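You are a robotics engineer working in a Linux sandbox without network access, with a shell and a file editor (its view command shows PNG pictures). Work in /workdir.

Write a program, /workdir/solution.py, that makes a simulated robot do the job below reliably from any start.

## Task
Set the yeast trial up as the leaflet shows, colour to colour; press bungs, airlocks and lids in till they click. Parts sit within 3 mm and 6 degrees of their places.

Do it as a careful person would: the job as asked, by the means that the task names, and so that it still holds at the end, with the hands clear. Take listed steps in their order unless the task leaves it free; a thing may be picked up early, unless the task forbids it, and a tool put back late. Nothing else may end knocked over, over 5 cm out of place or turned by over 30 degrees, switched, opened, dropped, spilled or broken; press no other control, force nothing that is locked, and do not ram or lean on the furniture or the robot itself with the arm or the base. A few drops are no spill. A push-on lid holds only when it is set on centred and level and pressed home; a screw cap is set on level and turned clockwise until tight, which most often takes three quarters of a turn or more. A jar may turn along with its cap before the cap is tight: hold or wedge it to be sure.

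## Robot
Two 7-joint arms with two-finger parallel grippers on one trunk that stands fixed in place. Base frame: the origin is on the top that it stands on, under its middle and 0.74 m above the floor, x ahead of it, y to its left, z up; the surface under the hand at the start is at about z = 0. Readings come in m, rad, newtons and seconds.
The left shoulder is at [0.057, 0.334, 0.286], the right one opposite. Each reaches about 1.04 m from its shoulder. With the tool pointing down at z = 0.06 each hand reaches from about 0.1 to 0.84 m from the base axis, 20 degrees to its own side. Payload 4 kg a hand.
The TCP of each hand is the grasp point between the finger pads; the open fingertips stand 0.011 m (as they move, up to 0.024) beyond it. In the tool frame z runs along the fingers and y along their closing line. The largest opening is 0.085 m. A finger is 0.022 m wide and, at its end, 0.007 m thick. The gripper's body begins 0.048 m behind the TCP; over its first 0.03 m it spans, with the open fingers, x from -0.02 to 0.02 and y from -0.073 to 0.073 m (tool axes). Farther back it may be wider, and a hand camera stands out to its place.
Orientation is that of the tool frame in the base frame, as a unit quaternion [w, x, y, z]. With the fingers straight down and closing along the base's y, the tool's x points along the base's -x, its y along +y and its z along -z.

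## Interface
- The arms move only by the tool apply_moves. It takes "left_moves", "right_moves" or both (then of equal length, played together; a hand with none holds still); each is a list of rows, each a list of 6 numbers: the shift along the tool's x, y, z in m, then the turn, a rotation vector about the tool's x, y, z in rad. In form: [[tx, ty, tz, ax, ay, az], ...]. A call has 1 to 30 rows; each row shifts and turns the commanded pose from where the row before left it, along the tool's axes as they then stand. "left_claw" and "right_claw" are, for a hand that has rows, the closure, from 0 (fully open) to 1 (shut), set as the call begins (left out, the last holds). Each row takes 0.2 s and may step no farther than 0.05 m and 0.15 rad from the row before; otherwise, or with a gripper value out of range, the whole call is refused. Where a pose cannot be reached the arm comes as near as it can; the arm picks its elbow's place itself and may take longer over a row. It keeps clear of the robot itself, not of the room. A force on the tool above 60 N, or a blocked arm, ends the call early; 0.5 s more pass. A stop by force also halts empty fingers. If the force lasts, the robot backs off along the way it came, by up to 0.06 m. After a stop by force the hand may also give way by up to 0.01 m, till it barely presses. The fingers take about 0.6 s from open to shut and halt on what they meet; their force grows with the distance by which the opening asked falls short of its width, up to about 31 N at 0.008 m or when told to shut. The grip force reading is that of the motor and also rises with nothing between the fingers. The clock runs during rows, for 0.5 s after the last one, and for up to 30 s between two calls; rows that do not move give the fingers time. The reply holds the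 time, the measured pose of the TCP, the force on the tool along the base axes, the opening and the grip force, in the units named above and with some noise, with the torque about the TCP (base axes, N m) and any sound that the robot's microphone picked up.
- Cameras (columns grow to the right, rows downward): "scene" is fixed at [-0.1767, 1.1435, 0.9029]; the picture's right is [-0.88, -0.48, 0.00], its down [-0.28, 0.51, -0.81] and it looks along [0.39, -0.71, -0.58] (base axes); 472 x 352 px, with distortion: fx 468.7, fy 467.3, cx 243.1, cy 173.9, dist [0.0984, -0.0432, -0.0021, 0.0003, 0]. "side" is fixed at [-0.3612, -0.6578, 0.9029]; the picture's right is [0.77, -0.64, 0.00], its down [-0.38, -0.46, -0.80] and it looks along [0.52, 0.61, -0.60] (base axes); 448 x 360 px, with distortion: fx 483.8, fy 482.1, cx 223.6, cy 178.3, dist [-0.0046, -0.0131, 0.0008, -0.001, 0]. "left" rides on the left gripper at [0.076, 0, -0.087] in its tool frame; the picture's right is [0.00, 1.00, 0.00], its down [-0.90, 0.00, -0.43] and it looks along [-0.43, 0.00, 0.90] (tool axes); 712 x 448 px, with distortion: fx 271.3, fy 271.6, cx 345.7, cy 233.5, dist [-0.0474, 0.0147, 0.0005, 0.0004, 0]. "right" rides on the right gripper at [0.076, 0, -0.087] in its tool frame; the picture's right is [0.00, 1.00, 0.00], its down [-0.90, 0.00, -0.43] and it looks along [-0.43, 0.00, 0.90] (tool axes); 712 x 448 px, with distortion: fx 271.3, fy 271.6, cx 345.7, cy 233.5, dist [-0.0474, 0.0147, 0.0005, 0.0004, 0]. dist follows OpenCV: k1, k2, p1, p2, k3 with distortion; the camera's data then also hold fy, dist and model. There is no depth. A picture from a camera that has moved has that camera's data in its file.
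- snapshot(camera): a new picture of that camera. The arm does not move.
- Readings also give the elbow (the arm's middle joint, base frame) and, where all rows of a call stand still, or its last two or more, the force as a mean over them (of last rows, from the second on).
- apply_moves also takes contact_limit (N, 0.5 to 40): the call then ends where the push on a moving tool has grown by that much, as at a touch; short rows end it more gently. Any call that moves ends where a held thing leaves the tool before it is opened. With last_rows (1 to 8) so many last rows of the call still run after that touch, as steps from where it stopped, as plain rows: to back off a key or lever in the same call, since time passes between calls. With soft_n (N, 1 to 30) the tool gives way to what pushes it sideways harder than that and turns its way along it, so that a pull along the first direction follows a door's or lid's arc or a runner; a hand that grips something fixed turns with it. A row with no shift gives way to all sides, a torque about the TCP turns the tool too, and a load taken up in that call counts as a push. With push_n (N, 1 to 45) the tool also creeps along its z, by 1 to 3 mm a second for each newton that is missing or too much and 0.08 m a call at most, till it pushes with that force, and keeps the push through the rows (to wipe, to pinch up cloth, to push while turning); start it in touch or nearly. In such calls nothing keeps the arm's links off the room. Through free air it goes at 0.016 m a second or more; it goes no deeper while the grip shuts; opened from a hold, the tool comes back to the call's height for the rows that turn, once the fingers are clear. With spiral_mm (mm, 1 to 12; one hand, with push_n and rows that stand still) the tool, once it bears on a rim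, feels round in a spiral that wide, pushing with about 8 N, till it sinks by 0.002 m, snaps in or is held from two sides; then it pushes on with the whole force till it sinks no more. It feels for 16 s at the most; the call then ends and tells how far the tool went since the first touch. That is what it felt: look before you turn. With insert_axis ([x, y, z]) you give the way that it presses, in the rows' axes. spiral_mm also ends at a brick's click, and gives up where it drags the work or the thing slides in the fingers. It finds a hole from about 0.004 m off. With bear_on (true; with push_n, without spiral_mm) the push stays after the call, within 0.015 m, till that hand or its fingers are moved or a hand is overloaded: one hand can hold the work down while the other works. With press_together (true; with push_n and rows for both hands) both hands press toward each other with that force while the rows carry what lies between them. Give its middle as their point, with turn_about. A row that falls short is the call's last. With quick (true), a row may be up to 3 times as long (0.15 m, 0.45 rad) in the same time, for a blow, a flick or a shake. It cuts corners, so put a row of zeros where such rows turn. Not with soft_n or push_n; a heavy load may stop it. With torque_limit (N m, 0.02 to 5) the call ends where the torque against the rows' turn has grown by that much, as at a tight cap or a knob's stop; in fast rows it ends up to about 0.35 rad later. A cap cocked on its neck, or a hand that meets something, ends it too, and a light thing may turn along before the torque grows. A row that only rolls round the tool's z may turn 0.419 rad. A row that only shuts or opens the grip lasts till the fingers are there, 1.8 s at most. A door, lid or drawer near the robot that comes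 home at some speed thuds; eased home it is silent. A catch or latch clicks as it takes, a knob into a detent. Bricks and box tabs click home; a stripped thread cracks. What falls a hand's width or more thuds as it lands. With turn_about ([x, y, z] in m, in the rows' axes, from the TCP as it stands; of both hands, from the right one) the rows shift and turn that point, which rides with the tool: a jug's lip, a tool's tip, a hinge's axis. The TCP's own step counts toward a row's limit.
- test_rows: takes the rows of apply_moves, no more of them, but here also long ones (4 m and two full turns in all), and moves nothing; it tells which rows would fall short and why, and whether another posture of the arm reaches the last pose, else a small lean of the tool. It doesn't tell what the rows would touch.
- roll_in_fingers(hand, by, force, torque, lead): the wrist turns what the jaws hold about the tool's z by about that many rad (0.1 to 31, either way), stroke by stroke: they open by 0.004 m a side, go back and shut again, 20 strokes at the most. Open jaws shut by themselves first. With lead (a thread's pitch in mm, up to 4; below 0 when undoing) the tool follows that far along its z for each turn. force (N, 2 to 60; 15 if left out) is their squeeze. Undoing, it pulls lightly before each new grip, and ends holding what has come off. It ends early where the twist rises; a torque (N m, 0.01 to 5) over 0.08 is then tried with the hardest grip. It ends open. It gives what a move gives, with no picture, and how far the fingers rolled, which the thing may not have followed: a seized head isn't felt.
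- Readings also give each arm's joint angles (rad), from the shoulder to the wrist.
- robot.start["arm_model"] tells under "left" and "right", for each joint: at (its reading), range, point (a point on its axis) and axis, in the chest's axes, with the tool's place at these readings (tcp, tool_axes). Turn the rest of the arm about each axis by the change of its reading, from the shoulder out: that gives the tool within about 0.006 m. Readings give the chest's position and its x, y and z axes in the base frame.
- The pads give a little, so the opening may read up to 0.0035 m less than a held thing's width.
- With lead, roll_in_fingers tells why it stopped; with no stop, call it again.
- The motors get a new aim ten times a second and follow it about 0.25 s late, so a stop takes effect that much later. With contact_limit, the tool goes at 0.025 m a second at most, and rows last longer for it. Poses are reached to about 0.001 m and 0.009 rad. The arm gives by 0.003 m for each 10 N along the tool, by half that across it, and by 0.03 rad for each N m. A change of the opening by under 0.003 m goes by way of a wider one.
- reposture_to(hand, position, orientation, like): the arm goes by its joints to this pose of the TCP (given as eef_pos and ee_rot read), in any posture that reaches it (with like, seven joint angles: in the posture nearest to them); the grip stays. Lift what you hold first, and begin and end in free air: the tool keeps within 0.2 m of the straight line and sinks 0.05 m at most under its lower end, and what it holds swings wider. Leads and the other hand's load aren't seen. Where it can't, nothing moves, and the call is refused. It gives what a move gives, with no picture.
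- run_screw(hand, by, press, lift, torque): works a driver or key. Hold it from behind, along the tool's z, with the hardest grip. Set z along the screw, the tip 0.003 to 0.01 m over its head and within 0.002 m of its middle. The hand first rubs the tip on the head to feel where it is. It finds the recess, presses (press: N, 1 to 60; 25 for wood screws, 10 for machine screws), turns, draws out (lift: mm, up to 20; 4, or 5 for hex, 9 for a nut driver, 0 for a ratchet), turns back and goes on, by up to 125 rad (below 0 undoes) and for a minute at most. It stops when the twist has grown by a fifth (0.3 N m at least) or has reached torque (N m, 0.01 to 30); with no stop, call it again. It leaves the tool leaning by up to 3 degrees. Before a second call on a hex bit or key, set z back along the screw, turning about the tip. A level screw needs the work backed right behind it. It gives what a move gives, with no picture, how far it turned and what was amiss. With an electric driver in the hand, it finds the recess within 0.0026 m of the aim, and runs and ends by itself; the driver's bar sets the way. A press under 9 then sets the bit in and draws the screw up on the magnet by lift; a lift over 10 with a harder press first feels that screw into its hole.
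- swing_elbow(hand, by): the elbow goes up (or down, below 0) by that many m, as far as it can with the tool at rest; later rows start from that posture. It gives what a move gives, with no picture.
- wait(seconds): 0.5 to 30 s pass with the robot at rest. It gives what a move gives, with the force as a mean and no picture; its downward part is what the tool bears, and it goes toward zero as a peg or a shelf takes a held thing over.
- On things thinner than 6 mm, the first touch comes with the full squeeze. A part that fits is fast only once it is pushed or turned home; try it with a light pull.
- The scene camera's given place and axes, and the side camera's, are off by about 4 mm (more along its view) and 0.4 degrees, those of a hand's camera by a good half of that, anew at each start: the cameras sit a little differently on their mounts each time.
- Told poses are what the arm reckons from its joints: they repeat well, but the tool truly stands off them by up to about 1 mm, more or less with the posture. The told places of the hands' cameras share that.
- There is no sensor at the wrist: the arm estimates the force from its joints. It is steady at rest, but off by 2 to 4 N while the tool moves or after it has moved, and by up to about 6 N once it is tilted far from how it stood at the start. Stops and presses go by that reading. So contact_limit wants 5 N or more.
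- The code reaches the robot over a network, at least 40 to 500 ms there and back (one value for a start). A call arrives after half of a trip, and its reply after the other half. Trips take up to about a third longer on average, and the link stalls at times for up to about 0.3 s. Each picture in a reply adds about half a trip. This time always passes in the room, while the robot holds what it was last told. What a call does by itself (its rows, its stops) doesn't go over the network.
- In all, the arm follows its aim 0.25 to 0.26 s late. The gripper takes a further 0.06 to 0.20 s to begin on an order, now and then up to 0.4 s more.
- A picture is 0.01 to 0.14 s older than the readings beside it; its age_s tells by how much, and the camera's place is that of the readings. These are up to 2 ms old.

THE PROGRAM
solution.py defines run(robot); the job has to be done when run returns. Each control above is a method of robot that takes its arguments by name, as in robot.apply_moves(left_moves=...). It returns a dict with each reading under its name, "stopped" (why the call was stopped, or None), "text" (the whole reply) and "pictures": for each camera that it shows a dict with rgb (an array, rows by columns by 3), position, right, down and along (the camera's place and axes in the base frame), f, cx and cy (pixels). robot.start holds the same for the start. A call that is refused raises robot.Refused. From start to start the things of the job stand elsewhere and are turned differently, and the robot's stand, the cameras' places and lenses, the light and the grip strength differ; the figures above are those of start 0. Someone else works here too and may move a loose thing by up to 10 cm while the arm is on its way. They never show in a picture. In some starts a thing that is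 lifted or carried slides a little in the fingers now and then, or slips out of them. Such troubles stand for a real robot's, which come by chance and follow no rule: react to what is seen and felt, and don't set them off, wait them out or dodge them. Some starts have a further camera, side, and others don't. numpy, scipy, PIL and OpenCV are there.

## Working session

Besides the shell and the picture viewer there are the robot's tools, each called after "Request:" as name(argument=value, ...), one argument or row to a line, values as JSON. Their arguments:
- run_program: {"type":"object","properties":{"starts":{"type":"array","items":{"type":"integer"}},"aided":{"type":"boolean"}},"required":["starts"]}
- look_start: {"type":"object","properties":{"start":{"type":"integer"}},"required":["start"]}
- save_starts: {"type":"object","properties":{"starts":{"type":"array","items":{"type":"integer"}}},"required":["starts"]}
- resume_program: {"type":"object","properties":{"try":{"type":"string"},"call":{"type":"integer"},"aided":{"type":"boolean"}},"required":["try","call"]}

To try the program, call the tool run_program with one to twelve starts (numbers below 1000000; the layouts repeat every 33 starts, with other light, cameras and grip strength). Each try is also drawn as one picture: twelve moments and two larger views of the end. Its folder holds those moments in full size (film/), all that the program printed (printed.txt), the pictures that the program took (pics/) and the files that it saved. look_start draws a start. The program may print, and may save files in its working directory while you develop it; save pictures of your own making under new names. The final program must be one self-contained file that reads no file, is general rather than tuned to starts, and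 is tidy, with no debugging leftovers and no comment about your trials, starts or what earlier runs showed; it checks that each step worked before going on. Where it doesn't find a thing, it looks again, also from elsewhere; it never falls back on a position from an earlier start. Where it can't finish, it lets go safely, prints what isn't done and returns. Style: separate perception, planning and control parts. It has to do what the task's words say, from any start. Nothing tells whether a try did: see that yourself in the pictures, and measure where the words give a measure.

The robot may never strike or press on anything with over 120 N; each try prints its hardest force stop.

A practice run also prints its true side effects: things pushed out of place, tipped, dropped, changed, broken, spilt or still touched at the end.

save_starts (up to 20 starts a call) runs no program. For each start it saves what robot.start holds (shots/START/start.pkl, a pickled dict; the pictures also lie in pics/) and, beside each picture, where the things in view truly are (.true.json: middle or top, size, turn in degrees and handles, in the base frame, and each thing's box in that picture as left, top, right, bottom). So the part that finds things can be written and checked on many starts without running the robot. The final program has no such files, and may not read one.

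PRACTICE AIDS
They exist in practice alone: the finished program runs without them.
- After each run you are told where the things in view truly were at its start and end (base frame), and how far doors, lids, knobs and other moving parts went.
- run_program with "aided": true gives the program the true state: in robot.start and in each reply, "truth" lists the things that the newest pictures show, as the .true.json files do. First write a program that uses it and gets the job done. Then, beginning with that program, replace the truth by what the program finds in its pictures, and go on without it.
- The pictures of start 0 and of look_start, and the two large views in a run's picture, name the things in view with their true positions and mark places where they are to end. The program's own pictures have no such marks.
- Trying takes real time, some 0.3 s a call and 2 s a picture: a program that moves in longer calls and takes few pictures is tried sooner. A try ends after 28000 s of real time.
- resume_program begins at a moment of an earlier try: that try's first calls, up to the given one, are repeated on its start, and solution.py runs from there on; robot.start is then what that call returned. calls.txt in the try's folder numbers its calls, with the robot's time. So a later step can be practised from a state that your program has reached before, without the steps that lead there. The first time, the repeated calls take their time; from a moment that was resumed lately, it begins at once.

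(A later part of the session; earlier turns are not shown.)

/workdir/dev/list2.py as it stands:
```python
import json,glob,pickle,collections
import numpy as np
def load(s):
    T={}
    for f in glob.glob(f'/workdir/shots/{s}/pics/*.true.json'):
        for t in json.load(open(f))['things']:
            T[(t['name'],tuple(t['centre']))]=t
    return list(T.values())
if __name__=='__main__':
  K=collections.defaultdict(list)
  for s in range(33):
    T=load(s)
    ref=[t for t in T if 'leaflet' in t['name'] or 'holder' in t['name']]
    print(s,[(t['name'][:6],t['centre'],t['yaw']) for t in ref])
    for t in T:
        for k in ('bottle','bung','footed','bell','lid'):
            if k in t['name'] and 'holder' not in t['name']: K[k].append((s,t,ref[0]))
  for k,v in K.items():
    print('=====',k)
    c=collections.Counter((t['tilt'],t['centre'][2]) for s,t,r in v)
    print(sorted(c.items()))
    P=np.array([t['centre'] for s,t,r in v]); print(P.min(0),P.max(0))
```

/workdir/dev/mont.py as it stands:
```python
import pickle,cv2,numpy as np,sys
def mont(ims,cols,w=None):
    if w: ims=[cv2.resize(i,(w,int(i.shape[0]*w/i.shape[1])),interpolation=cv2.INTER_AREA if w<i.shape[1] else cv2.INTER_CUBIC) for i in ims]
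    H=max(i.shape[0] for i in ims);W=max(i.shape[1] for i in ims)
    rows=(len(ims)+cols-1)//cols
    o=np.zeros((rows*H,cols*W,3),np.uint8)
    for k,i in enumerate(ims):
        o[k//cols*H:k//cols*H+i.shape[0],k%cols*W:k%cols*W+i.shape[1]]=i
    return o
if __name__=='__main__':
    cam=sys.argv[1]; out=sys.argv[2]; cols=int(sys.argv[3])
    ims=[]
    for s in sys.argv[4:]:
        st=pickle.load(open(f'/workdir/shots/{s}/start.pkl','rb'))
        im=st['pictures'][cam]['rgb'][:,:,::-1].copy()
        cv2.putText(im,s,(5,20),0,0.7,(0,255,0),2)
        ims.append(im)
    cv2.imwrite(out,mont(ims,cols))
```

```bash
cd /workdir && cat src/b1_pictures.py solution.py; ls runs/015_start1 runs/015_start1/film | head -60
```

```text
# =============================================================================
# Perception
# =============================================================================

PALE, ANY = 3, -1    # after the three colours: the channel for clear plastic, and for none
OPPONENTS = np.array([[0.33, 0.33, 0.33], [1.2, 0, -1.2], [0.9, -1.8, 0.9]], np.float32).T


def ramp(value, low, high):
    return np.clip((value - low) / (high - low), 0, 1)


def chroma(rgb):
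    """Log ratios red over green and green over blue, which shade hardly changes."""
    logs = np.log(rgb.astype(np.float32) + 6)
    return logs[..., :2] - logs[..., 1:]


def gripper_solids(tool, opening):
    """What the gripper hides from its own camera."""
    side, tip = opening / 2, fingertip_reach(opening)
    solids = [Solid.box(tool, (-0.03, -0.075, -0.1), (0.022, 0.075, -0.037))]
    for mirror in (tool, tool @ frame(np.zeros(3), Z, -X)):
        solids += [Solid.box(mirror, (-0.012, side + 0.001, tip - 0.04), (0.012, side + 0.014, tip)),
                   Solid.box(mirror, (-0.02, side + 0.002, -0.06), (0.02, side + 0.038, tip - 0.036))]
    return solids


class View:
    """A hand camera's picture, rid of distortion, and what each of its pixels looks like."""

    def __init__(self, picture, camera, occluders=()):
        self.focal = np.array([picture["f"], picture.get("fy", picture["f"])])
        self.centre = np.array([picture["cx"], picture["cy"]])
        matrix = np.vstack([np.column_stack([np.diag(self.focal), self.centre]), Z])
        self.size = np.array(picture["rgb"].shape[1::-1])
        maps = cv2.initUndistortRectifyMap(matrix, np.array(picture.get("dist", np.zeros(5))), None,
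                                           matrix, self.size.tolist(), cv2.CV_32FC1)
        rgb = cv2.remap(picture["rgb"], *maps, cv2.INTER_CUBIC, borderMode=cv2.BORDER_REPLICATE)
        self.rgb = cv2.GaussianBlur(rgb, (0, 0), 0.6)
        self.camera = camera
        self.occluders = list(occluders)
        self.looks = None

    @property
    def eye(self):
        return self.camera[:3, 3]

    def project(self, points):
        """Pixel positions, and whether they lie in the picture."""
        local = (points - self.eye) @ self.camera[:3, :3]
        pixels = local[..., :2] / np.maximum(local[..., 2:], 1e-3) * self.focal + self.centre
        return pixels, (local[..., 2] > 0.02) & np.all((pixels > 1) & (pixels < self.size - 2), axis=-1)

    def sees(self, points, solids=()):
        seen = self.project(points)[1]
        for solid in (*self.occluders, *solids):
            seen &= ~solid.hides(self.eye, points)
        return seen

    def paint(self, mask, points, value):
        """Fill the convex outline of the points."""
        points = points[(points - self.eye) @ self.camera[:3, 2] > 0.015]
        if len(points) > 2:
            pixels = np.round(self.project(points)[0]).astype(np.int32)
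            cv2.fillConvexPoly(mask, cv2.convexHull(pixels), value)

    def area(self, shown, hidden):
        """Mask of the pixels that show one of the first solids and none of the others."""
        mask = np.zeros(self.rgb.shape[:2], np.uint8)
        for solid in shown:
            self.paint(mask, solid.hull(), 1)
        for solid in (*self.occluders, *hidden):
            self.paint(mask, solid.hull(), 0)
        return cv2.erode(mask, np.ones((3, 3), np.uint8))

    def classify(self, wood):
        """Rate each pixel as red, yellow, blue and pale, given the chroma of bare wood."""
        red_green, green_blue = np.moveaxis(chroma(self.rgb) - wood, -1, 0)
        warmth = red_green + green_blue
        red = ramp(red_green - 0.5 * green_blue, 0.22, 0.5)
        yellow = ramp(green_blue - 0.5 * red_green, 0.14, 0.36)
        blue = ramp(-warmth, 0.66, 0.95) * (1 - red)
        pale = ramp(-warmth, 0.1, 0.28) * (1 - np.maximum(red, blue))
        self.looks = (255 * np.dstack([red, yellow, blue, pale])).astype(np.uint8)

    def edges_near(self, points, outward, channels, reach):
        """Edges that cross the lines through the points: offsets in pixels, their weights,
        and the size of a pixel.  An edge counts more if its channel fades outward."""
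        pixel = (points - self.eye) @ self.camera[:3, 2] / self.focal[0]
        steps = np.arange(-reach - 2, reach + 3)
        spots = self.project(points[:, None] + (pixel[:, None] * outward)[:, None] * steps[:, None])[0]
        spots = spots.astype(np.float32)
        rgb = cv2.remap(self.rgb, spots, None, cv2.INTER_LINEAR, borderMode=cv2.BORDER_REPLICATE)
        rgb = rgb.astype(np.float32)
        contrast = norm((rgb[:, 2:] - rgb[:, :-2]) @ OPPONENTS) / (rgb.mean(axis=(1, 2))[:, None] + 20)
        before, here, after = contrast[:, :-2], contrast[:, 1:-1], contrast[:, 2:]
        peak = (here > before) & (here >= after)
        offsets = steps[2:-2] + peak * 0.5 * (after - before) / np.maximum(2 * here - before - after, 1e-6)
        fades = np.full(here.shape, 0.3)
        if self.looks is not None:
            looks = cv2.remap(self.looks, spots, None, cv2.INTER_LINEAR, borderMode=cv2.BORDER_REPLICATE)
            looks = looks[np.arange(len(points)), :, channels] / 255
            fades = np.where(channels[:, None] == ANY, fades, ramp(looks[:, :-4] - looks[:, 4:], -0.05, 0.6))
        return offsets, peak * ramp(here, 0.04, 0.22) * (0.1 + 0.9 * fades), pixel


def align(pose, outline, views, about, spread, reaches=(8, 3), expected=None):
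    """Move a pose till its outline lies on the edges in the views.

    outline(pose, view) gives the visible points, their outward directions and channels.
    spread is how far the expected pose is trusted: a 6 x 6 covariance of its shift and its
    turn about a point of the body.  Gives the pose and the share of its outline that is found.
    """
    expected = pose if expected is None else expected
    prior = np.linalg.inv(spread)
    support = 0.0
    for reach in reaches:
        pivot = transform(pose, about[None])[0]
        found = []
        for view in views:
            points, outward, channels = outline(pose, view)
            if len(points) > 3:
                offsets, weights, pixel = view.edges_near(points, outward, channels, reach)
                rates = np.hstack([outward, np.cross(points - pivot, outward)]) / pixel[:, None]
                found.append((offsets, weights, rates))
        if not found:
            return pose, 0.0
        offsets, weights, rates = (np.concatenate(column) for column in zip(*found))
        back = np.append(transform(expected, about[None])[0] - pivot,
                         rotation_vector(expected[:3, :3] @ pose[:3, :3].T))
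        change = np.zeros(6)
        for blur in np.geomspace(0.6 * reach, 0.2 * reach, 8):
            near = weights * np.exp(-0.5 * ((offsets - (rates @ change)[:, None]) / blur) ** 2)
            total = near.sum(axis=1)
            trust = total / (total + 0.25)
            targets = dot(near, offsets) / (total + 1e-9)
            weighted = rates.T * trust / (0.5 + blur) ** 2
            change = np.linalg.solve(weighted @ rates + prior, weighted @ targets + prior @ back)
        pose = shifted(turned(pose, change[3:], pivot), change[:3])
        support = trust.mean() / 0.8
    return pose, support


def covariance(shift, turn, axes=np.eye(3)):
    """Spread of a pose from the standard deviations along, and about, these axes."""
    out = np.zeros((6, 6))
    out[:3, :3] = axes * np.square(shift) @ axes.T
    out[3:, 3:] = axes * np.square(turn) @ axes.T
    return out


def pad_outline(tool, view):
    """The sharp edges of the two pads of the open gripper, as an outline of the tool."""
    front, rear, tip, root = 0.011, -0.0108, 0.011, -0.0263
    face, seam, back = 0.0426, 0.0442, 0.0493
    segments = np.array([[(front, face, tip), (rear, face, tip)],
                         [(rear, face, tip), (rear, face, root)],
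                         [(front, seam, tip), (front, seam, root)],
                         [(front, back, tip), (front, back, root)],
                         [(front, seam, root), (front, back, root)],
                         [(rear, face, root), (rear, face + 0.003, root)]])
    a, b = transform(tool, np.vstack([segments, segments * [1, -1, 1]])).transpose(1, 0, 2)
    points = a + np.linspace(0.2, 0.85, 10)[:, None, None] * (b - a)
    outward = unit(np.cross(b - a, points - view.eye))
    return points.reshape(-1, 3), outward.reshape(-1, 3), np.full(points.size // 3, ANY)


def find_mount(pictures):
    """Where a hand's camera really sits on the tool, from pictures of its open fingers."""
    views = [View(picture, CAMERA_MOUNT) for picture in pictures]
    eye = CAMERA_MOUNT[:3, 3]
    spread = covariance([0.003] * 3, [0.002] * 3)
    guesses = np.array(list(itertools.product((-0.003, 0, 0.003), repeat=3)))
    fits = [align(frame(guess), pad_outline, views[:3], eye, spread, (6, 3), np.eye(4)) for guess in guesses]
    tool = max(fits, key=lambda fit: fit[1])[0]
    tool, support = align(tool, pad_outline, views, eye, spread, (3, 2), np.eye(4))
    return invert(tool) @ CAMERA_MOUNT, support


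exec(open('/workdir/dev/x.py').read())
def run(robot):
    h='right'; j,e=job_at(robot,'015_start1',189,211,h); b=e.b; S=j.scene
    a=[p for p in S.parts if (p.kind,p.colour)==('airlock','yellow')][0]; a.pose=frame([.3505,-.1215,.149]); a.placed='yellow'
    b.grip(h,.055); b.move(h,backed(b.aim[h],.07),.02)
    def step(f,n,tag):
        for k in range(n):
            f(k); p=bool(b.sounds)
            if p or k==n-1: e.say(f'{tag}{k+1}')
            if p: return True
    top=frame([.3505,-.1215,.237+fingertip_reach(.022)],-Z,-X)
    j.mover.travel(h,shifted(top,.04*Z),.022); b.move(h,shifted(top,.002*Z),.01); e.p0=top
    if step(lambda k:b.shift(h,[0,0,-.0015]),9,'top'): return e.truth('yellow')
    e.truth('yellow'); b.shift(h,[0,0,.06],.02)
    z=np.array([np.sin(1.15),0,-np.cos(1.15)]); g=frame(np.array([.3505,-.1215,.165])-z*(fingertip_reach(.027)-.009),z,Z)
    j.mover.travel(h,backed(g,.08),.05); b.move(h,g,.015); b.grip(h,0); e.p0=g; e.say('grip'); e.truth('yellow')
    if step(lambda k:b.shift(h,[0,0,-.0015]),7,'bung'): return e.truth('yellow')
    b.move(h,shifted(g,.028*Z),.005); e.truth('yellow'); b.move(h,g,.004)
    step(lambda k:b.shift(h,[0,0,-.0015]),7,'again'); e.truth('yellow')
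    b.move(h,shifted(g,.008*Z),.004); e.truth('yellow')
runs/015_start1:
calls.pkl
calls.txt
film
film.png
log.txt
pics
printed.txt
shots.pkl
solution.py
state115.pkl
state139.pkl
state163.pkl
state189.pkl
state314.pkl
state32.pkl
state444.pkl
state569.pkl
state61.pkl
state698.pkl
state823.pkl
state87.pkl
state948.pkl

runs/015_start1/film:
00_0s.png
01_45s.png
02_103s.png
03_154s.png
04_217s.png
05_303s.png
06_469s.png
07_645s.png
08_800s.png
09_936s.png
10_1151s.png
11_1297s.png
```

View /workdir/dev/s0_scene.png

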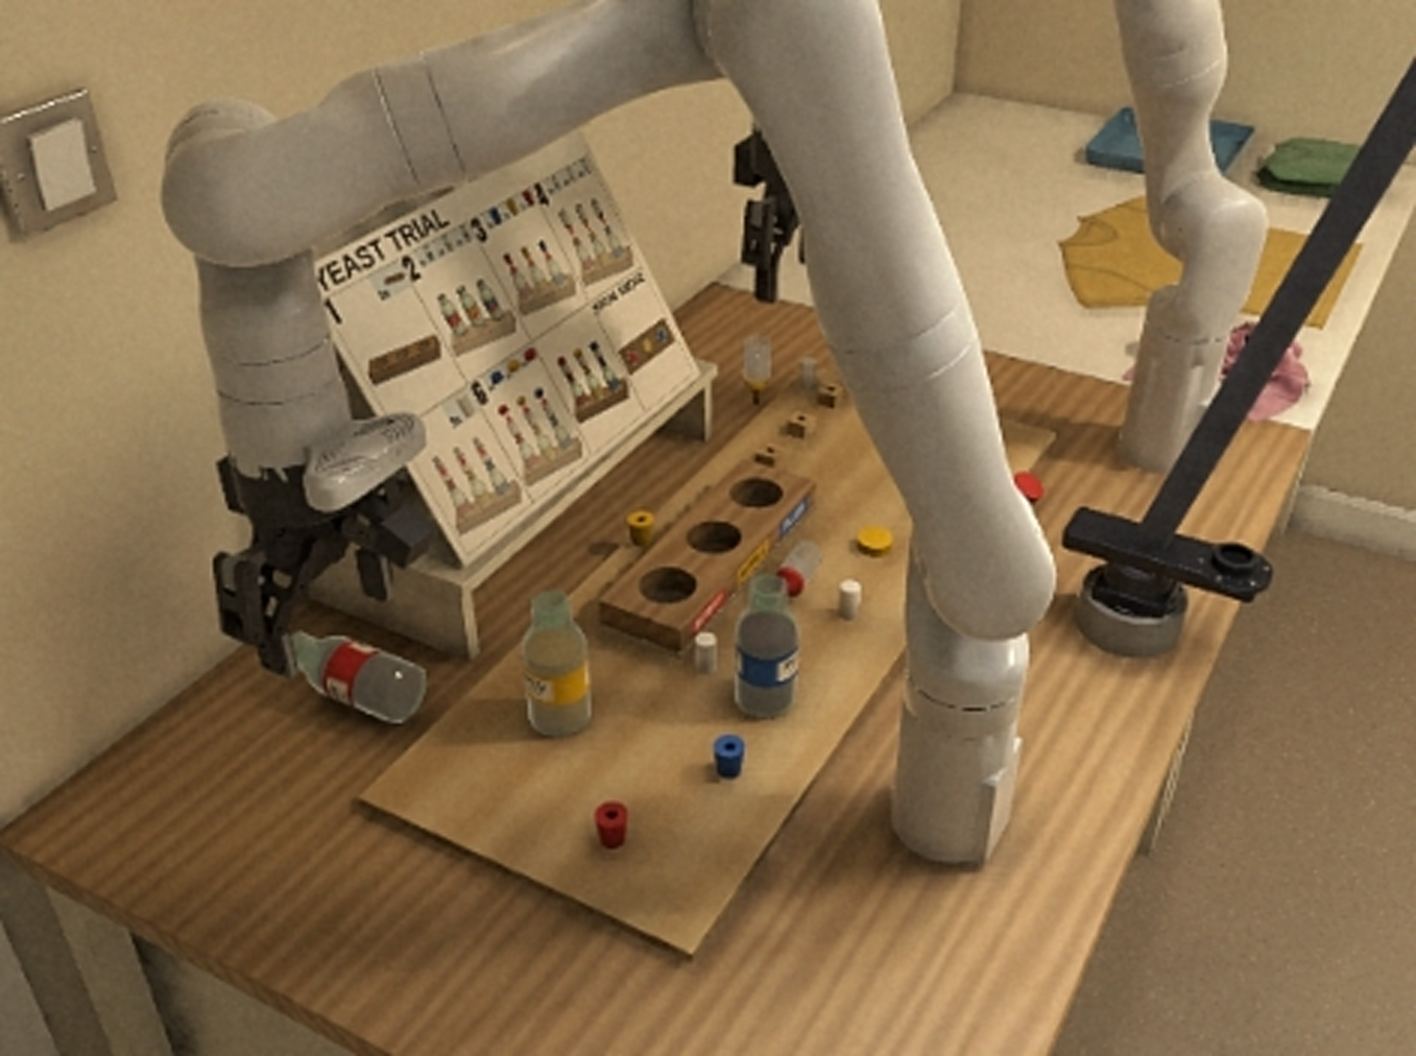

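```bash
cd /workdir && cat dev/common.py dev/rp.py dev/mock.py; sed -n 1,75p runs/015_start1/log.txt | cut -c1-220
```

```text
import sys,pickle,glob,json,time,os
sys.path.insert(0,'/workdir/dev')
import numpy as np,cv2
from mont import mont
np.set_printoptions(precision=4,suppress=True,linewidth=160)
def source(*pre):
    import linecache
    t=text(*pre); linecache.cache['<src>']=(len(t),None,t.splitlines(True),'<src>'); return compile(t,'<src>','exec')
def text(*pre):
    return ''.join(open(f).read() for f in sorted(glob.glob('/workdir/src/*.py'),key=lambda f:f.replace('_','0',1) if f.split('/')[-1][1]=='_' else f) if not pre or os.path.basename(f).startswith(pre))
def kind_of(n):
    if 'holder' in n or 'leaflet' in n: return None
    for k,w in(('bottle','bottle'),('bung','bung'),('airlock','footed'),('bell','bell'),('lid','lid')):
        if w in n: return k
def colour_of(n): return next((c for c in('red','yellow','blue') if n.startswith(c)),None)
def true_axes(t):
    a=np.radians(t['yaw']+90); b=np.radians(t['tilt']); u=np.array([np.cos(a),np.sin(a),0])
    return [s*u*np.sin(b)+np.array([0,0,np.cos(b)]) for s in(1,-1)]
def holder_xy(s):
    from list2 import load
    T=load(s%33); h=[t for t in T if 'holder' in t['name']]
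    if h: return np.array(h[0]['centre'][:2])
    c=[t for t in T if 'leaflet' in t['name']][0]['centre']
    return np.array([round((c[0]-.235)/.05)*.05,round((c[1]-.03)/.05)*.05+.03])
from common import *
exec(source())
def loadall(path):
    f=open(path,'rb'); out=[]
    while True:
        try: out.append(pickle.load(f))
        except EOFError: return out
def rdir(r): return glob.glob(f'/workdir/runs/{r}*')[0]
def shots(r):
    R=loadall(rdir(r)+'/shots.pkl'); M={}
    for x in R:
        if x['mount'] is not None: M[x['hand']]=x['mount'],x['wood']
    for h in HANDS:
        if h not in M:
            X_=[x for x in R if x['hand']==h]; P=[dict(x['pic'],rgb=cv2.imdecode(x['pic']['rgb'],1)) for x in X_]; m=find_mount(P)[0]
            M[h]=m,wood_chroma([View(p,x['tool']@m,[Solid(*o) for o in x['occ']]) for p,x in zip(P,X_)])
    for x in R:
        if x['hand'] in M: x['mount'],x['wood']=M[x['hand']]
    return R
def view_of(x):
    p=dict(x['pic']); p['rgb']=cv2.imdecode(p['rgb'],1)
    v=View(p,x['tool']@x['mount'],[Solid(*o) for o in x['occ']]); v.tool=x['tool']; v.classify(x['wood']); v.rec=x; return v
def survey_of(r):
    R=shots(r); k=next((i for i,x in enumerate(R) if x['parts']),len(R)); return [view_of(x) for x in R[:min(k,12)]],R
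def truths(recs):
    T=[]
    for x in recs:
        for t in x['truth'] or []:
            if kind_of(t['name']) and not any(u['name']==t['name'] and norm(np.array(u['centre'])-t['centre'])<0.01 for u in T): T.append(t)
    return T
def crop(v,pt,half=40,z=4,img=None):
    px=v.project(np.array(pt)[None])[0][0]; M=np.array([[z,0,half*z-px[0]*z],[0,z,half*z-px[1]*z]])
    return cv2.warpAffine(np.ascontiguousarray(v.rgb[...,::-1] if img is None else img),M,(2*half*z,2*half*z),flags=cv2.INTER_CUBIC),M
def draw(im,M,v,kind,colour,pose,col=(0,255,0),solids=()):
    p=part_outline(kind,colour,solids)(pose,v)[0]
    for q in v.project(p)[0]: cv2.circle(im,tuple(np.round(M@np.append(q,1)).astype(int)),1,col,-1)
def lookimg(v):
    L=v.looks.astype(int); return np.clip(np.dstack([L[...,2]+L[...,3]*.6,L[...,1]+L[...,3]*.6,L[...,0]+L[...,1]+L[...,3]*.6]),0,255).astype(np.uint8)
from common import *
from list2 import load
exec(source())
def true_pose(t,B,flip):
    k=kind_of(t['name']); a=true_axes(t)[flip]
    if k=='lid' and t['tilt']>5:
        u=max([X,-X,Y,-Y],key=lambda a:B.board.distance(np.array(t['centre'])*[1,1,0]+a*[.02,.02,0])); b=np.radians(t['tilt']); a=u*np.sin(b)+Z*np.cos(b)
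    return frame(np.array(t['centre'])-a*SHAPES[k].length/2,a)
def nm(p): return f'{(p.colour or "-")[0]}-{p.kind}'
class Refused(Exception): pass
class Mock:
    Refused=Refused
    def __init__(s,n):
        s.start=pickle.load(open(f'/workdir/shots/{n%33}/start.pkl','rb')); s.arms={h:Arm(s.start,h) for h in HANDS}
        s.q={h:np.array(s.start[h+'_joint angles']) for h in HANDS}; s.open=dict(left=.085,right=.085); s.t=0; s.n=0; s.rep=0; s.width=0; s.notes=[]
        s.aim={h:Body.pose(type('B',(),dict(readings=s.start))(),h) for h in HANDS}; s.true=Scene(); s.true.bench=Bench(frame([*holder_xy(n),0])); s.least=1
    def reply(s,text=''):
        r=dict(text=text,stopped=None,time_s=s.t); s.n+=1
        for h in HANDS:
            P=s.aim[h]; v=cv2.Rodrigues(P[:3,:3])[0].ravel()
            r.update({h+'_eef_pos':P[:3,3].copy(),h+'_ee_rot':np.append(np.cos(norm(v)/2),np.sin(norm(v)/2)*unit(v)),h+'_joint angles':s.q[h],h+'_gripper_width':s.open[h],h+'_wrist_force':np.zeros(3),h+'_moment':np.zeros(3)})
        return r
    def check(s,h,Q):
        sol=s.true.bench.room+s.true.bench.stand+CAMERA_POST+s.arms[other_hand(h)].solids(s.q[other_hand(h)])
        s.least=min(s.least,s.job.planner.gap(h,np.array(Q),HAND_SPHERES,sol).min())
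    def apply_moves(s,**k):
        h='left' if 'left_moves' in k else 'right'; Q=[]
        if h+'_claw' in k: s.open[h]=max(.085*(1-k[h+'_claw']),s.width if k[h+'_claw']>.99 else 0); s.t+=.8
        for r in k[h+'_moves']:
            D=frame(r[:3]); D[:3,:3]=rotation_matrix(np.array(r[3:])); P=s.aim[h]@D
            q,ok=s.arms[h].solve(s.q[h],P[None])
            if not ok[0] and separation(s.arms[h].forward(q)[0][0],P)[0]>.004: s.notes.append('SHORT'); break
            s.aim[h],s.q[h]=P,q[0]; Q.append(q[0]); s.t+=max(.2,norm(np.array(r[:3]))/.025*('contact_limit' in k))
        s.t+=.9
        if Q: s.check(h,Q)
        return s.reply('heard: snap' if k.get('contact_limit',0)>12 else '')
    def reposture_to(s,hand,position,orientation,like):
        s.check(hand,np.linspace(s.q[hand],like,20)); s.t+=2+np.abs(s.q[hand]-like).max()*1.5; s.rep+=1
        s.q[hand]=np.array(like); s.aim[hand]=Body.pose(type('B',(),dict(readings={hand+'_ee_rot':orientation,hand+'_eef_pos':position}))(),hand); return s.reply()
class MV:
    def __init__(s,tool): s.tool=tool; s.occluders=[]; s.eye=(tool@CAMERA_MOUNT)[:3,3]
def play(n,flip=0,edit=None):
    m=Mock(n); B=m.true.bench; T=[Part(kind_of(t['name']),colour_of(t['name']),true_pose(t,B,flip)) for t in load(n%33) if kind_of(t['name'])]
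    if edit: edit(T,B)
    G=globals(); G['find_bench']=lambda v:B; G['read_holder']=lambda *a:COLOURS
    shots=[]
    def shot(s,h): m.t+=.5; shots.append(h); return s.body.pose(h)
    def disc(s,*a): s.scene.parts+=[p for p in T if p not in s.scene.parts]
    Eyes.shot=shot; Eyes.calibrate=lambda *a:0; Eyes.view=lambda s,h,sh=None:MV(s.shot(h) if sh is None else sh); Eyes.discover=disc
    for k,f in dict(vanished=lambda *a:[],refit=lambda *a:True,in_hand=lambda s,p,v,e:e,refit_stack=lambda *a:1,refit_holder=lambda s,*a:B.pose,shows=lambda *a:True,surprises=lambda *a:[]).items(): setattr(Eyes,k,f)
    class J(Job):
        def attempt(s,p,t,c=None):
            m.width=t.width; H=invert(p.pose)@t.take
            if not t.final or t.cost>2.5: m.notes.append(f"{nm(p)} {t.hand[0]} {'fit' if t.final else 'down'} c{t.cost:.1f} phi{np.degrees(np.arctan2(-H[2,0],-H[2,2])):.0f} lean{np.degrees(np.arccos(-t.take[2,2])):.0f}")
            return Job.attempt(s,p,t,c)
        def note(s,e): m.notes.append(f'SETBACK {e}')
        def survey(s): Job.survey(s); m.notes.append(f'{len(shots)}v{m.t:.0f}s')
    t0=time.process_time(); j=m.job=J(m)
    try: j.work()
    except (Stuck,Setback) as e: m.notes.append(f'STUCK {e}')
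    import io,contextlib
    with contextlib.redirect_stdout(io.StringIO()) as o: j.finish()
    print(n,f'cpu{time.process_time()-t0:.0f} t{m.t:.0f} rep{m.rep} gap{m.least*1000:.0f}','; '.join(m.notes[:14]),'' if o.getvalue().startswith('The trial') else o.getvalue()[:60],flush=True)
if __name__=='__main__':
    for n in sys.argv[1:]: play(int(n),int(os.environ.get('FLIP',0)))
  21.1 #7   reposture right True
  27.4 #12   reposture right True
  31.5 #15   reposture right True
  32.3 #17 mount right 6 [1.0, -1.0, 0.4] [0.32 0.5 ]
  44.6 #19   reposture left True
  56.7 #28   reposture left True
  57.5 #30 mount left 5 [0.1, 1.9, -2.0] [0.33 0.48]
  63.6 #32 discover 12 ['y-bottle err[0.0, 0.1, -0.6] tilt0/0 m0.87 s0.64', 'r-bottle err[0.4, 0.2, -0.4] tilt0/0 m0.96 s0.61', 'b-bottle err[-0.2, -0.4, -0.5] tilt0/0 m0.89 s0.61', 'y-airlock err[-0.6, 0.1, -0.0] tilt90
  63.6 #32 bench [350.0, -119.9, 0.0] ('red', 'yellow', 'blue')
  63.6 #32 == y-bottle right FIT yellow c0.0 phi0 h140 lean0 w32 [256.0, 133.1, 79.4] cpu10
  86.8 #36   refit y-bottle True err[-0.1, 0.6, -0.5] tilt0/0
  88.4 #38   refit y-bottle True err[-0.4, 0.7, -0.5] tilt0/0
  92.8 #41   grip 32.4
  94.2 #43   hand y-bottle s0.62 d [-0.3, 0.2, 0.2] -0.0deg err[-0.5, 0.7, -0.6] tilt0/0
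  96.5 #45   hand y-bottle s0.53 d [-0.3, 0.1, -0.4] -0.3deg err[0.1, 0.5, -0.6] tilt1/0
  97.8 #47   hand y-bottle s0.58 d [0.4, -0.1, 0.1] 0.3deg err[0.1, 0.7, 0.4] tilt0/0
  97.8 #47   holder s0.31 [349.2, -119.4, 1.2]
  99.3 #49   hand y-bottle s0.57 d [-0.3, 0.1, -0.1] -0.3deg err[0.4, 0.6, 0.5] tilt0/0
  99.3 #49   holder s0.33 [349.3, -119.4, 1.7]
 104.0 #54   steady [0.7, 0.7, -0.1]
 109.3 #57   pressed h -1.3 lag [1.2] [[-1.0, -0.0, -2.0]]
 110.1 #58   insert y-bottle True off [0.9, 0.6, -1.3] F [-0.0, -0.0, -4.0]
 112.4 #61   stack y-bottle 1 s0.63 top [350.9, -119.4, 155.7] err[-0.5, 0.1, 0.2] tilt1/0
 112.4 #61 == r-bottle left FIT red c0.0 phi0 h140 lean0 w32 [488.4, 268.2, 67.6] cpu13
 122.8 #64   refit r-bottle True err[0.5, 0.2, -0.5] tilt0/0
 124.3 #66   refit r-bottle True err[0.7, -0.0, -0.5] tilt0/0
 128.5 #69   grip 32.8
 129.9 #71   hand r-bottle s0.61 d [-0.1, -0.3, 0.5] 0.2deg err[0.2, -0.0, -1.4] tilt0/0
 133.1 #73   hand r-bottle s0.59 d [-0.1, -0.2, -0.1] -0.1deg err[0.3, 0.1, -1.1] tilt0/0
 134.3 #75   hand r-bottle s0.61 d [0.0, -0.1, 0.3] 0.2deg err[-0.2, -0.6, -0.4] tilt0/0
 134.3 #75   holder s0.25 [349.4, -118.8, -0.2]
 135.4 #77   hand r-bottle s0.60 d [-0.0, -0.0, -0.1] -0.1deg err[0.4, -0.9, -0.9] tilt0/0
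 135.4 #77   holder s0.23 [350.0, -119.9, 0.0]
 138.4 #80   steady [0.1, -0.1, -0.2]
 144.1 #83   pressed h -0.6 lag [3.1] [[1.0, -0.0, 2.0]]
 144.9 #84   insert r-bottle True off [-0.0, 0.2, -0.5] F [2.0, -1.0, -4.0]
 147.3 #87   stack r-bottle 1 s0.58 top [349.4, -29.4, 154.9] err[0.3, -0.2, -0.6] tilt0/0
 147.3 #87 == b-bottle right FIT blue c0.0 phi0 h140 lean0 w32 [167.8, 101.6, 79.5] cpu16
 160.7 #90   refit b-bottle True err[-0.2, 0.2, -0.7] tilt0/0
 163.0 #92   refit b-bottle True err[-0.2, 0.2, -0.7] tilt0/0
 168.0 #95   grip 32.0
 169.4 #97   hand b-bottle s0.57 d [0.3, -0.2, 0.2] 0.2deg err[-0.7, -0.2, -0.8] tilt0/0
 173.4 #99   hand b-bottle s0.56 d [0.0, 0.2, -0.3] -0.1deg err[0.2, 0.8, -0.1] tilt0/0
 174.7 #101   hand b-bottle s0.60 d [0.1, 0.1, 0.0] 0.1deg err[-0.5, 0.7, 0.1] tilt0/0
 174.7 #101   holder s0.28 [350.1, -119.6, 0.8]
 175.9 #103   hand b-bottle s0.57 d [0.0, -0.1, -0.1] -0.0deg err[0.3, 1.0, 0.0] tilt0/0
 175.9 #103   holder s0.30 [349.3, -117.3, 0.5]
 180.3 #108   steady [-0.1, -0.0, -0.5]
 184.1 #111   STOPPED apply_moves stopped in row 4 (right hand): the force on the tool changed by as much as was asked; the  [348.3, -207.9, 159.9] F [-1.0, -2.0, -3.0] q [0.26, 0.24, -0.18, 2.13, 0.08, 0.78, 0.04]
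 185.5 #111   pressed h -0.3 lag [0.0] [[-1.0, -2.0, -3.0]]
 186.3 #112   insert b-bottle True off [-0.4, -0.3, -0.3] F [-1.0, -3.0, -4.0]
 188.8 #115   stack b-bottle 1 s0.58 top [349.1, -210.4, 155.6] err[-0.2, 0.3, 0.1] tilt0/0
 188.8 #115 == y-bung right FIT yellow c0.0 phi0 h43 lean0 w27 [283.3, 273.2, 27.0] cpu19
 194.2 #117   refit y-bung True err[-0.4, 0.4, 0.0] tilt0/0
 195.8 #119   refit y-bung True err[-0.4, 0.3, 0.0] tilt0/0
 200.4 #122   grip 26.5
 201.8 #124   hand y-bung s0.65 d [0.3, -0.2, -0.9] -0.2deg err[-1.1, 0.7, 1.4] tilt0/0
 205.1 #126   hand y-bung s0.60 d [0.1, -0.0, -0.3] -0.4deg err[0.8, 0.5, 0.6] tilt0/1
 206.2 #128   hand y-bung s0.64 d [-0.0, -0.0, 0.1] 0.2deg err[0.1, 1.4, 0.7] tilt1/1
 206.2 #128   stack y-bottle 2 s0.57 top [350.9, -119.9, 155.0] err[-0.5, 0.1, -0.5] tilt0/0
 207.5 #130   hand y-bung s0.65 d [-0.3, 0.0, 0.3] -0.1deg err[-0.4, 0.8, 0.3] tilt1/1
 207.5 #130   stack y-bottle 3 s0.58 top [351.0, -119.5, 155.0] err[-0.5, 0.1, -0.5] tilt1/0
 210.5 #133   steady [-0.1, -0.2, 0.3]
 212.1 #135    heard: snap
 213.7 #135   pressed h 0.6 lag [4.6] [[-5.0, -1.0, 9.0]]
 214.4 #136   insert y-bung True off [0.1, 0.3, 0.6] F [-3.0, 2.0, -2.0]
 217.2 #139   stack y-bung 1 s0.80 top [350.1, -120.3, 169.3] err[0.1, 0.6, 0.3] tilt0/0
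 217.2 #139 == r-bung right FIT red c0.0 phi0 h43 lean0 w27 [269.9, 15.3, 27.0] cpu21
 220.5 #141   refit r-bung True err[-0.3, 0.4, -0.0] tilt0/0
 222.1 #143   refit r-bung True err[-0.2, 0.5, -0.0] tilt0/0
 226.9 #146   grip 26.9
 228.4 #148   hand r-bung s0.67 d [-0.1, -0.0, -0.7] -0.3deg err[0.1, 1.0, 0.7] tilt0/0
 230.6 #150   hand r-bung s0.65 d [0.1, 0.0, -0.0] 0.0deg err[0.1, 0.6, 1.1] tilt0/1
 231.8 #152   hand r-bung s0.65 d [-0.0, -0.0, 0.0] 0.1deg err[0.0, 0.3, 0.5] tilt1/1
 231.8 #152   stack r-bottle 2 s0.58 top [348.8, -28.6, 155.1] err[-0.3, 0.8, -0.4] tilt0/0
```

```bash
cd /workdir && sed -n 100,135p runs/015_start1/log.txt | cut -c1-200; echo; cat runs/016_start1/printed.txt | cut -c1-200 | head -40; echo; cat runs/017_start1/printed.txt | cut -c1-200 | head -60; echo; cat runs/018_start1/printed.txt | cut -c1-250 | head -40
```

```text
 296.3 #195   refit y-airlock True err[0.2, 0.5, -0.0] tilt90/90
 301.6 #198   grip 31.6
 302.9 #200   hand y-airlock s0.76 d [-0.7, -0.4, 1.2] -0.7deg err[-0.8, -0.1, -0.1] tilt89/90
 311.4 #201   reposture right True
 312.4 #203   hand y-airlock s0.57 d [-0.1, -0.1, 0.3] -0.0deg err[0.3, 0.5, 0.1] tilt0/1
 313.7 #205   hand y-airlock s0.57 d [0.0, -0.0, -0.0] 0.1deg err[-0.3, 1.4, 0.2] tilt0/1
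 313.7 #205   stack y-bung 2 s0.66 top [350.9, -121.5, 169.5] err[0.9, -0.5, 0.5] tilt0/0
 315.2 #207   hand y-airlock s0.58 d [0.0, -0.0, -0.0] 0.0deg err[-0.4, 1.9, 0.6] tilt0/0
 315.2 #207   stack y-bung 3 s0.67 top [350.9, -121.7, 169.6] err[0.9, -0.7, 0.6] tilt0/0
 316.7 #208   steady [-0.3, -0.2, 0.1]
 318.2 #210    heard: snap, pop
 320.2 #210   pressed h -0.4 lag [2.4] [[2.0, 1.0, 5.0]]
 321.0 #211   insert y-airlock False off [-0.7, -0.0, -0.2] F [3.0, 2.0, -0.0]
 322.8 #213   hand y-airlock s0.42 d [0.0, -0.3, 0.6] -0.5deg err[0.0, 0.5, 0.7] tilt0/1
 322.8 #213   stack y-bung 1 s0.05 top [350.9, -121.7, 169.6] err[-0.1, 1.3, -54.4] tilt0/1
 323.9 #215   hand y-airlock s0.42 d [-0.0, -0.0, -0.0] -0.1deg err[0.3, 0.9, 0.4] tilt0/0
 323.9 #215   stack y-bung 2 s0.04 top [350.9, -121.7, 169.6] err[0.9, 1.3, -37.4] tilt0/0
 328.5 #220   steady [-0.2, -0.3, -0.4]
 334.2 #224   pressed h -1.1 lag [5.4] [[2.0, 1.0, 12.0]]
 335.0 #225   insert y-airlock False off [-0.0, 0.3, -0.8] F [2.0, 2.0, 0.0]
 336.8 #227   hand y-airlock s0.41 d [0.0, -0.3, -0.2] 0.2deg err[0.1, 1.0, -0.0] tilt0/0
 336.8 #227   stack y-bung 1 s0.06 top [350.9, -121.7, 169.6] err[0.9, 2.3, -55.4] tilt0/0
 337.9 #229   hand y-airlock s0.42 d [0.1, -0.0, -0.1] 0.1deg err[0.4, 1.1, 0.0] tilt0/0
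 337.9 #229   stack y-bung 2 s0.05 top [350.9, -121.7, 169.6] err[0.9, 2.3, -38.4] tilt0/0
 342.5 #234   steady [0.5, 0.1, -0.1]
 348.2 #238   pressed h -1.0 lag [6.2] [[1.0, 1.0, 13.0]]
 349.0 #239   insert y-airlock False off [0.7, -0.2, -0.1] F [1.0, 0.0, -2.0]
 350.8 #241   hand y-airlock s0.44 d [0.1, -0.3, -0.7] 0.8deg err[0.1, 0.7, 0.7] tilt1/1
 350.8 #241   stack y-bung 1 s0.05 top [350.9, -121.7, 169.6] err[0.9, 2.3, -55.4] tilt0/1
 352.0 #243   hand y-airlock s0.44 d [0.0, -0.0, -0.1] -0.0deg err[0.5, 1.1, -0.2] tilt0/0
 352.0 #243   stack y-bung 2 s0.05 top [350.9, -121.7, 169.6] err[0.9, 2.3, -38.4] tilt0/0
 356.6 #248   steady [-0.6, -0.2, -0.8]
 362.3 #252   pressed h -1.1 lag [6.7] [[2.0, 2.0, 13.0]]
 363.1 #253   insert y-airlock False off [-0.1, 1.1, -0.4] F [1.0, 1.0, -1.0]
 364.9 #255   hand y-airlock s0.44 d [-0.0, -0.1, -0.1] 0.1deg err[0.0, 0.9, -0.1] tilt0/0
 364.9 #255   stack y-bung 1 s0.04 top [350.9, -121.7, 169.6] err[0.9, 3.3, -56.4] tilt0/0

 p [0.0, 0.0, 0.0] lag [-0.3, -0.1, 0.2] F [1.0, 1.0, -2.0] M [0.06, 0.01, 0.07] 31.6  
    [('yellow-lab', [350.0, -121.0, 88.0], 0), ('yellow bun', [350.0, -121.0, 154.0], 0), ('yellow-foo', [351.0, -123.0, 217.0], 1)]
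 p [-0.5, 0.7, -7.6] lag [-0.8, 0.6, 0.6] F [1.0, 0.0, -1.0] M [0.22, 0.07, -0.02] 31.6  
 p [-0.3, 0.1, -15.7] lag [-0.6, -0.0, 0.5] F [1.0, 3.0, -1.0] M [-0.09, -0.03, 0.14] 31.6  
    [('yellow-lab', [350.0, -121.0, 88.0], 0), ('yellow bun', [350.0, -122.0, 154.0], 0), ('yellow-foo', [350.0, -123.0, 202.0], 0)]
 p [-0.1, 0.3, -18.2] lag [-0.4, 0.2, 1.0] F [2.0, 1.0, -0.0] M [-0.17, -0.01, 0.12] 31.6  
 p [0.1, 0.5, -19.4] lag [-0.2, 0.4, 0.8] F [2.0, 2.0, -1.0] M [-0.23, -0.05, 0.27] 31.6  
 p [-0.2, 0.7, -20.6] lag [-0.5, 0.6, 0.6] F [2.0, 1.0, -2.0] M [-0.02, -0.05, 0.14] 31.6  
 p [0.0, -0.5, -21.3] lag [-0.3, -0.6, 0.9] F [2.0, 3.0, -2.0] M [-0.05, 0.08, 0.28] 31.6  
 p [-0.3, 0.2, -22.7] lag [-0.6, 0.1, 0.5] F [2.0, 2.0, -2.0] M [-0.09, 0.07, 0.29] 31.6  
 p [-0.1, 0.3, -23.4] lag [-0.4, 0.2, 0.8] F [1.0, 2.0, 0.0] M [-0.08, -0.03, 0.11] 31.6  
 p [-0.2, 0.5, -23.8] lag [-0.5, 0.4, 1.4] F [2.0, 1.0, 3.0] M [-0.19, -0.1, 0.14] 31.6  
 p [-0.4, 0.9, -24.4] lag [-0.7, 0.8, 1.8] F [1.0, 2.0, 5.0] M [-0.38, -0.05, 0.16] 31.6 ['snap'] 
 p [0.0, 0.6, -24.7] lag [-0.3, 0.5, 2.5] F [1.0, 2.0, 6.0] M [-0.4, -0.01, 0.16] 31.6 ['pop'] 
 p [-0.6, 0.6, -24.8] lag [-0.9, 0.5, 3.4] F [-0.0, 0.0, 8.0] M [-0.26, -0.04, -0.21] 31.6  
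    [('yellow-lab', [350.0, -121.0, 87.0], 0), ('yellow bun', [350.0, -122.0, 154.0], 1), ('yellow-foo', [350.0, -122.0, 193.0], 1)]
 p [-0.4, 0.6, -24.1] lag [-0.7, 0.5, 0.1] F [-0.0, -0.0, -3.0] M [0.0, 0.04, -0.2] 31.6  
 p [-0.3, -0.5, -19.9] lag [-0.6, -0.6, 0.3] F [1.0, 1.0, -3.0] M [0.02, -0.05, 0.04] 31.6  
 p [-0.1, -0.3, -15.2] lag [-0.4, -0.4, 1.0] F [0.0, 2.0, -2.0] M [-0.12, -0.03, -0.08] 31.6  
 p [0.2, -0.6, -11.4] lag [-0.1, -0.7, 0.8] F [0.0, 1.0, -3.0] M [-0.04, -0.13, -0.1] 31.6  
    [('yellow-lab', [351.0, -121.0, 88.0], 0), ('yellow bun', [351.0, -123.0, 167.0], 0), ('yellow-foo', [351.0, -123.0, 206.0], 0)]

[[0.71, 0.71, 0.01], [0.71, -0.71, 0.0], [0.01, 0.0, -1.0]]
 p [0.0, 0.0, 0.0] lag [0.1, -0.3, -0.0] F [-3.0, 2.0, -2.0] M [-0.31, -0.51, 0.21] 26.5  
lift p [-0.3, 0.3, 10.6] lag [-0.2, 0.0, 0.6] F [-0.0, -0.0, -4.0] M [0.0, -0.03, -0.05] 26.5  
    [('yellow-lab', [351.0, -120.0, 98.0], 0), ('yellow bun', [351.0, -120.0, 165.0], 0)]
 p [-0.4, 0.0, 0.0] lag [-0.3, -0.3, -0.0] F [-0.0, 0.0, -1.0] M [-0.13, -0.07, 0.15] 26.5  
tiltx2 p [-0.2, -0.2, 0.4] lag [-0.1, -0.5, 0.4] F [-1.0, 2.0, -3.0] M [-0.49, -0.29, 0.13] 26.5  
tiltx4 p [-0.3, -0.3, 0.6] lag [-0.2, -0.6, 0.6] F [0.0, -1.0, -4.0] M [-0.4, -0.27, 0.05] 26.5  
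tiltx6 p [0.7, 0.2, 0.8] lag [0.8, -0.1, 0.8] F [-2.0, -0.0, -3.0] M [-0.4, -0.46, 0.01] 26.5  
tiltx8 p [0.3, -0.1, 0.8] lag [0.4, -0.4, 0.8] F [-2.0, 1.0, -5.0] M [-0.45, -0.39, 0.09] 26.5  
tiltx10 p [0.5, -0.7, 0.8] lag [0.6, -1.0, 0.8] F [-0.0, 0.0, -5.0] M [-0.56, -0.35, 0.06] 26.5  
tiltx12 p [-0.2, -0.5, 1.0] lag [-0.1, -0.8, 1.0] F [-1.0, -2.0, -4.0] M [-0.36, -0.38, 0.13] 26.1  
tiltx14 p [0.3, -0.5, 1.1] lag [0.4, -0.8, 1.1] F [0.0, -1.0, -3.0] M [-0.25, -0.32, 0.16] 26.1  
    [('yellow-lab', [350.0, -119.0, 88.0], 1), ('yellow bun', [351.0, -120.0, 155.0], 1)]
back p [-0.7, 0.5, 0.8] lag [-0.6, 0.2, 0.8] F [-2.0, 4.0, -3.0] M [-0.14, -0.13, 0.18] 26.1  
press p [0.1, 0.6, 0.9] lag [0.2, 0.3, 5.9] F [-3.0, -1.0, 9.0] M [0.11, -0.15, 0.16] 26.1  
out p [0.6, -0.1, 25.7] lag [0.7, -0.4, 0.7] F [-3.0, 2.0, -4.0] M [0.07, -0.22, -0.12] 26.1  
    [('yellow-lab', [351.0, -121.0, 113.0], 0), ('yellow bun', [352.0, -120.0, 179.0], 0)]
 p [0.1, -0.1, 0.8] lag [0.2, -0.4, 0.8] F [-2.0, 2.0, 2.0] M [-0.37, -0.23, 0.03] 26.1  
press p [0.2, 0.0, 0.7] lag [0.3, -0.3, 5.7] F [-4.0, -1.0, 12.0] M [-0.34, -0.1, -0.02] 26.1  
shifty2 p [0.6, -1.1, 0.9] lag [-0.7, 0.1, 0.9] F [-5.0, 3.0, 1.0] M [-0.34, -0.12, 0.03] 26.1  
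shifty4 p [1.8, -1.7, 0.9] lag [-0.9, 0.9, 0.8] F [-5.0, 2.0, -2.0] M [0.07, -0.07, 0.01] 26.1  
shifty6 p [3.4, -2.7, 1.2] lag [-0.7, 1.3, 1.1] F [-5.0, 3.0, 0.0] M [0.0, -0.04, -0.01] 26.1  
shifty8 p [4.5, -4.5, 1.2] lag [-1.0, 0.9, 1.1] F [-5.0, 5.0, -1.0] M [-0.07, 0.01, 0.01] 26.1  
shifty10 p [6.3, -5.4, 1.7] lag [-0.7, 1.4, 1.5] F [-5.0, 4.0, 2.0] M [-0.02, 0.12, 0.04] 26.1  
shifty12 p [6.9, -6.4, 1.7] lag [-1.5, 1.8, 1.5] F [-5.0, 4.0, 1.0] M [0.06, 0.23, 0.01] 26.1  
    [('yellow-lab', [354.0, -123.0, 89.0], 4), ('yellow bun', [357.0, -126.0, 155.0], 4)]
back p [0.0, -0.5, 0.4] lag [0.1, -0.8, 0.4] F [3.0, -2.0, 2.0] M [0.08, 0.22, -0.01] 26.1  
press p [0.3, 0.5, 0.3] lag [0.4, 0.2, 5.3] F [-2.0, 1.0, 12.0] M [-0.29, -0.04, 0.0] 26.1  
press p [0.2, 0.7, 0.1] lag [0.3, 0.4, 5.1] F [-2.0, 1.0, 10.0] M [-0.23, 0.05, -0.16] 26.1  

[[0.06, -0.26, -0.96], [-0.97, -0.26, 0.01], [-0.25, 0.93, -0.27]] [356.2, -143.2, 250.1]
in7 p [0.1, 0.4, -24.3] lag [-0.2, 0.3, 1.8] F [2.0, 0.0, 3.0] M [0.07, -0.21, 0.02] 31.6 ['snap'] 
open p [0.0, 0.4, -24.3] lag [-0.3, 0.3, 1.8] F [1.0, 0.0, 1.0] M [-0.3, -0.33, 0.0] 44.9  
    [('yellow-lab', [351.0, -121.0, 88.0], 0), ('yellow bun', [351.0, -121.0, 154.0], 0), ('yellow-foo', [351.0, -121.0, 193.0], 0)]
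shut p [-0.4, -0.1, -23.3] lag [-0.7, -0.2, 0.8] F [1.0, -1.0, -2.0] M [-0.01, -0.22, -0.19] 31.6  
    [('yellow-lab', [350.0, -121.0, 88.0], 0), ('yellow bun', [350.0, -121.0, 154.0], 0), ('yellow-foo', [350.0, -121.0, 193.0], 0)]
lift p [0.0, 0.3, -19.0] lag [-0.3, 0.2, -0.9] F [2.0, 1.0, -6.0] M [0.12, -0.13, 0.0] 31.6  
    [('yellow-lab', [351.0, -121.0, 92.0], 0), ('yellow bun', [351.0, -120.0, 158.0], 0), ('yellow-foo', [350.0, -120.0, 197.0], 0)]
 p [0.1, 0.5, -23.4] lag [-0.2, 0.4, 0.7] F [1.0, 0.0, -3.0] M [-0.01, -0.34, 0.02] 31.6  
press6 p [-0.2, 0.4, -24.2] lag [-0.5, 0.3, 5.9] F [4.0, -1.0, 14.0] M [0.38, -0.03, 0.13] 31.6 ['pop'] 
    [('yellow-lab', [351.0, -120.0, 87.0], 0), ('yellow bun', [351.0, -120.0, 154.0], 0), ('yellow-foo', [350.0, -120.0, 193.0], 0)]
```

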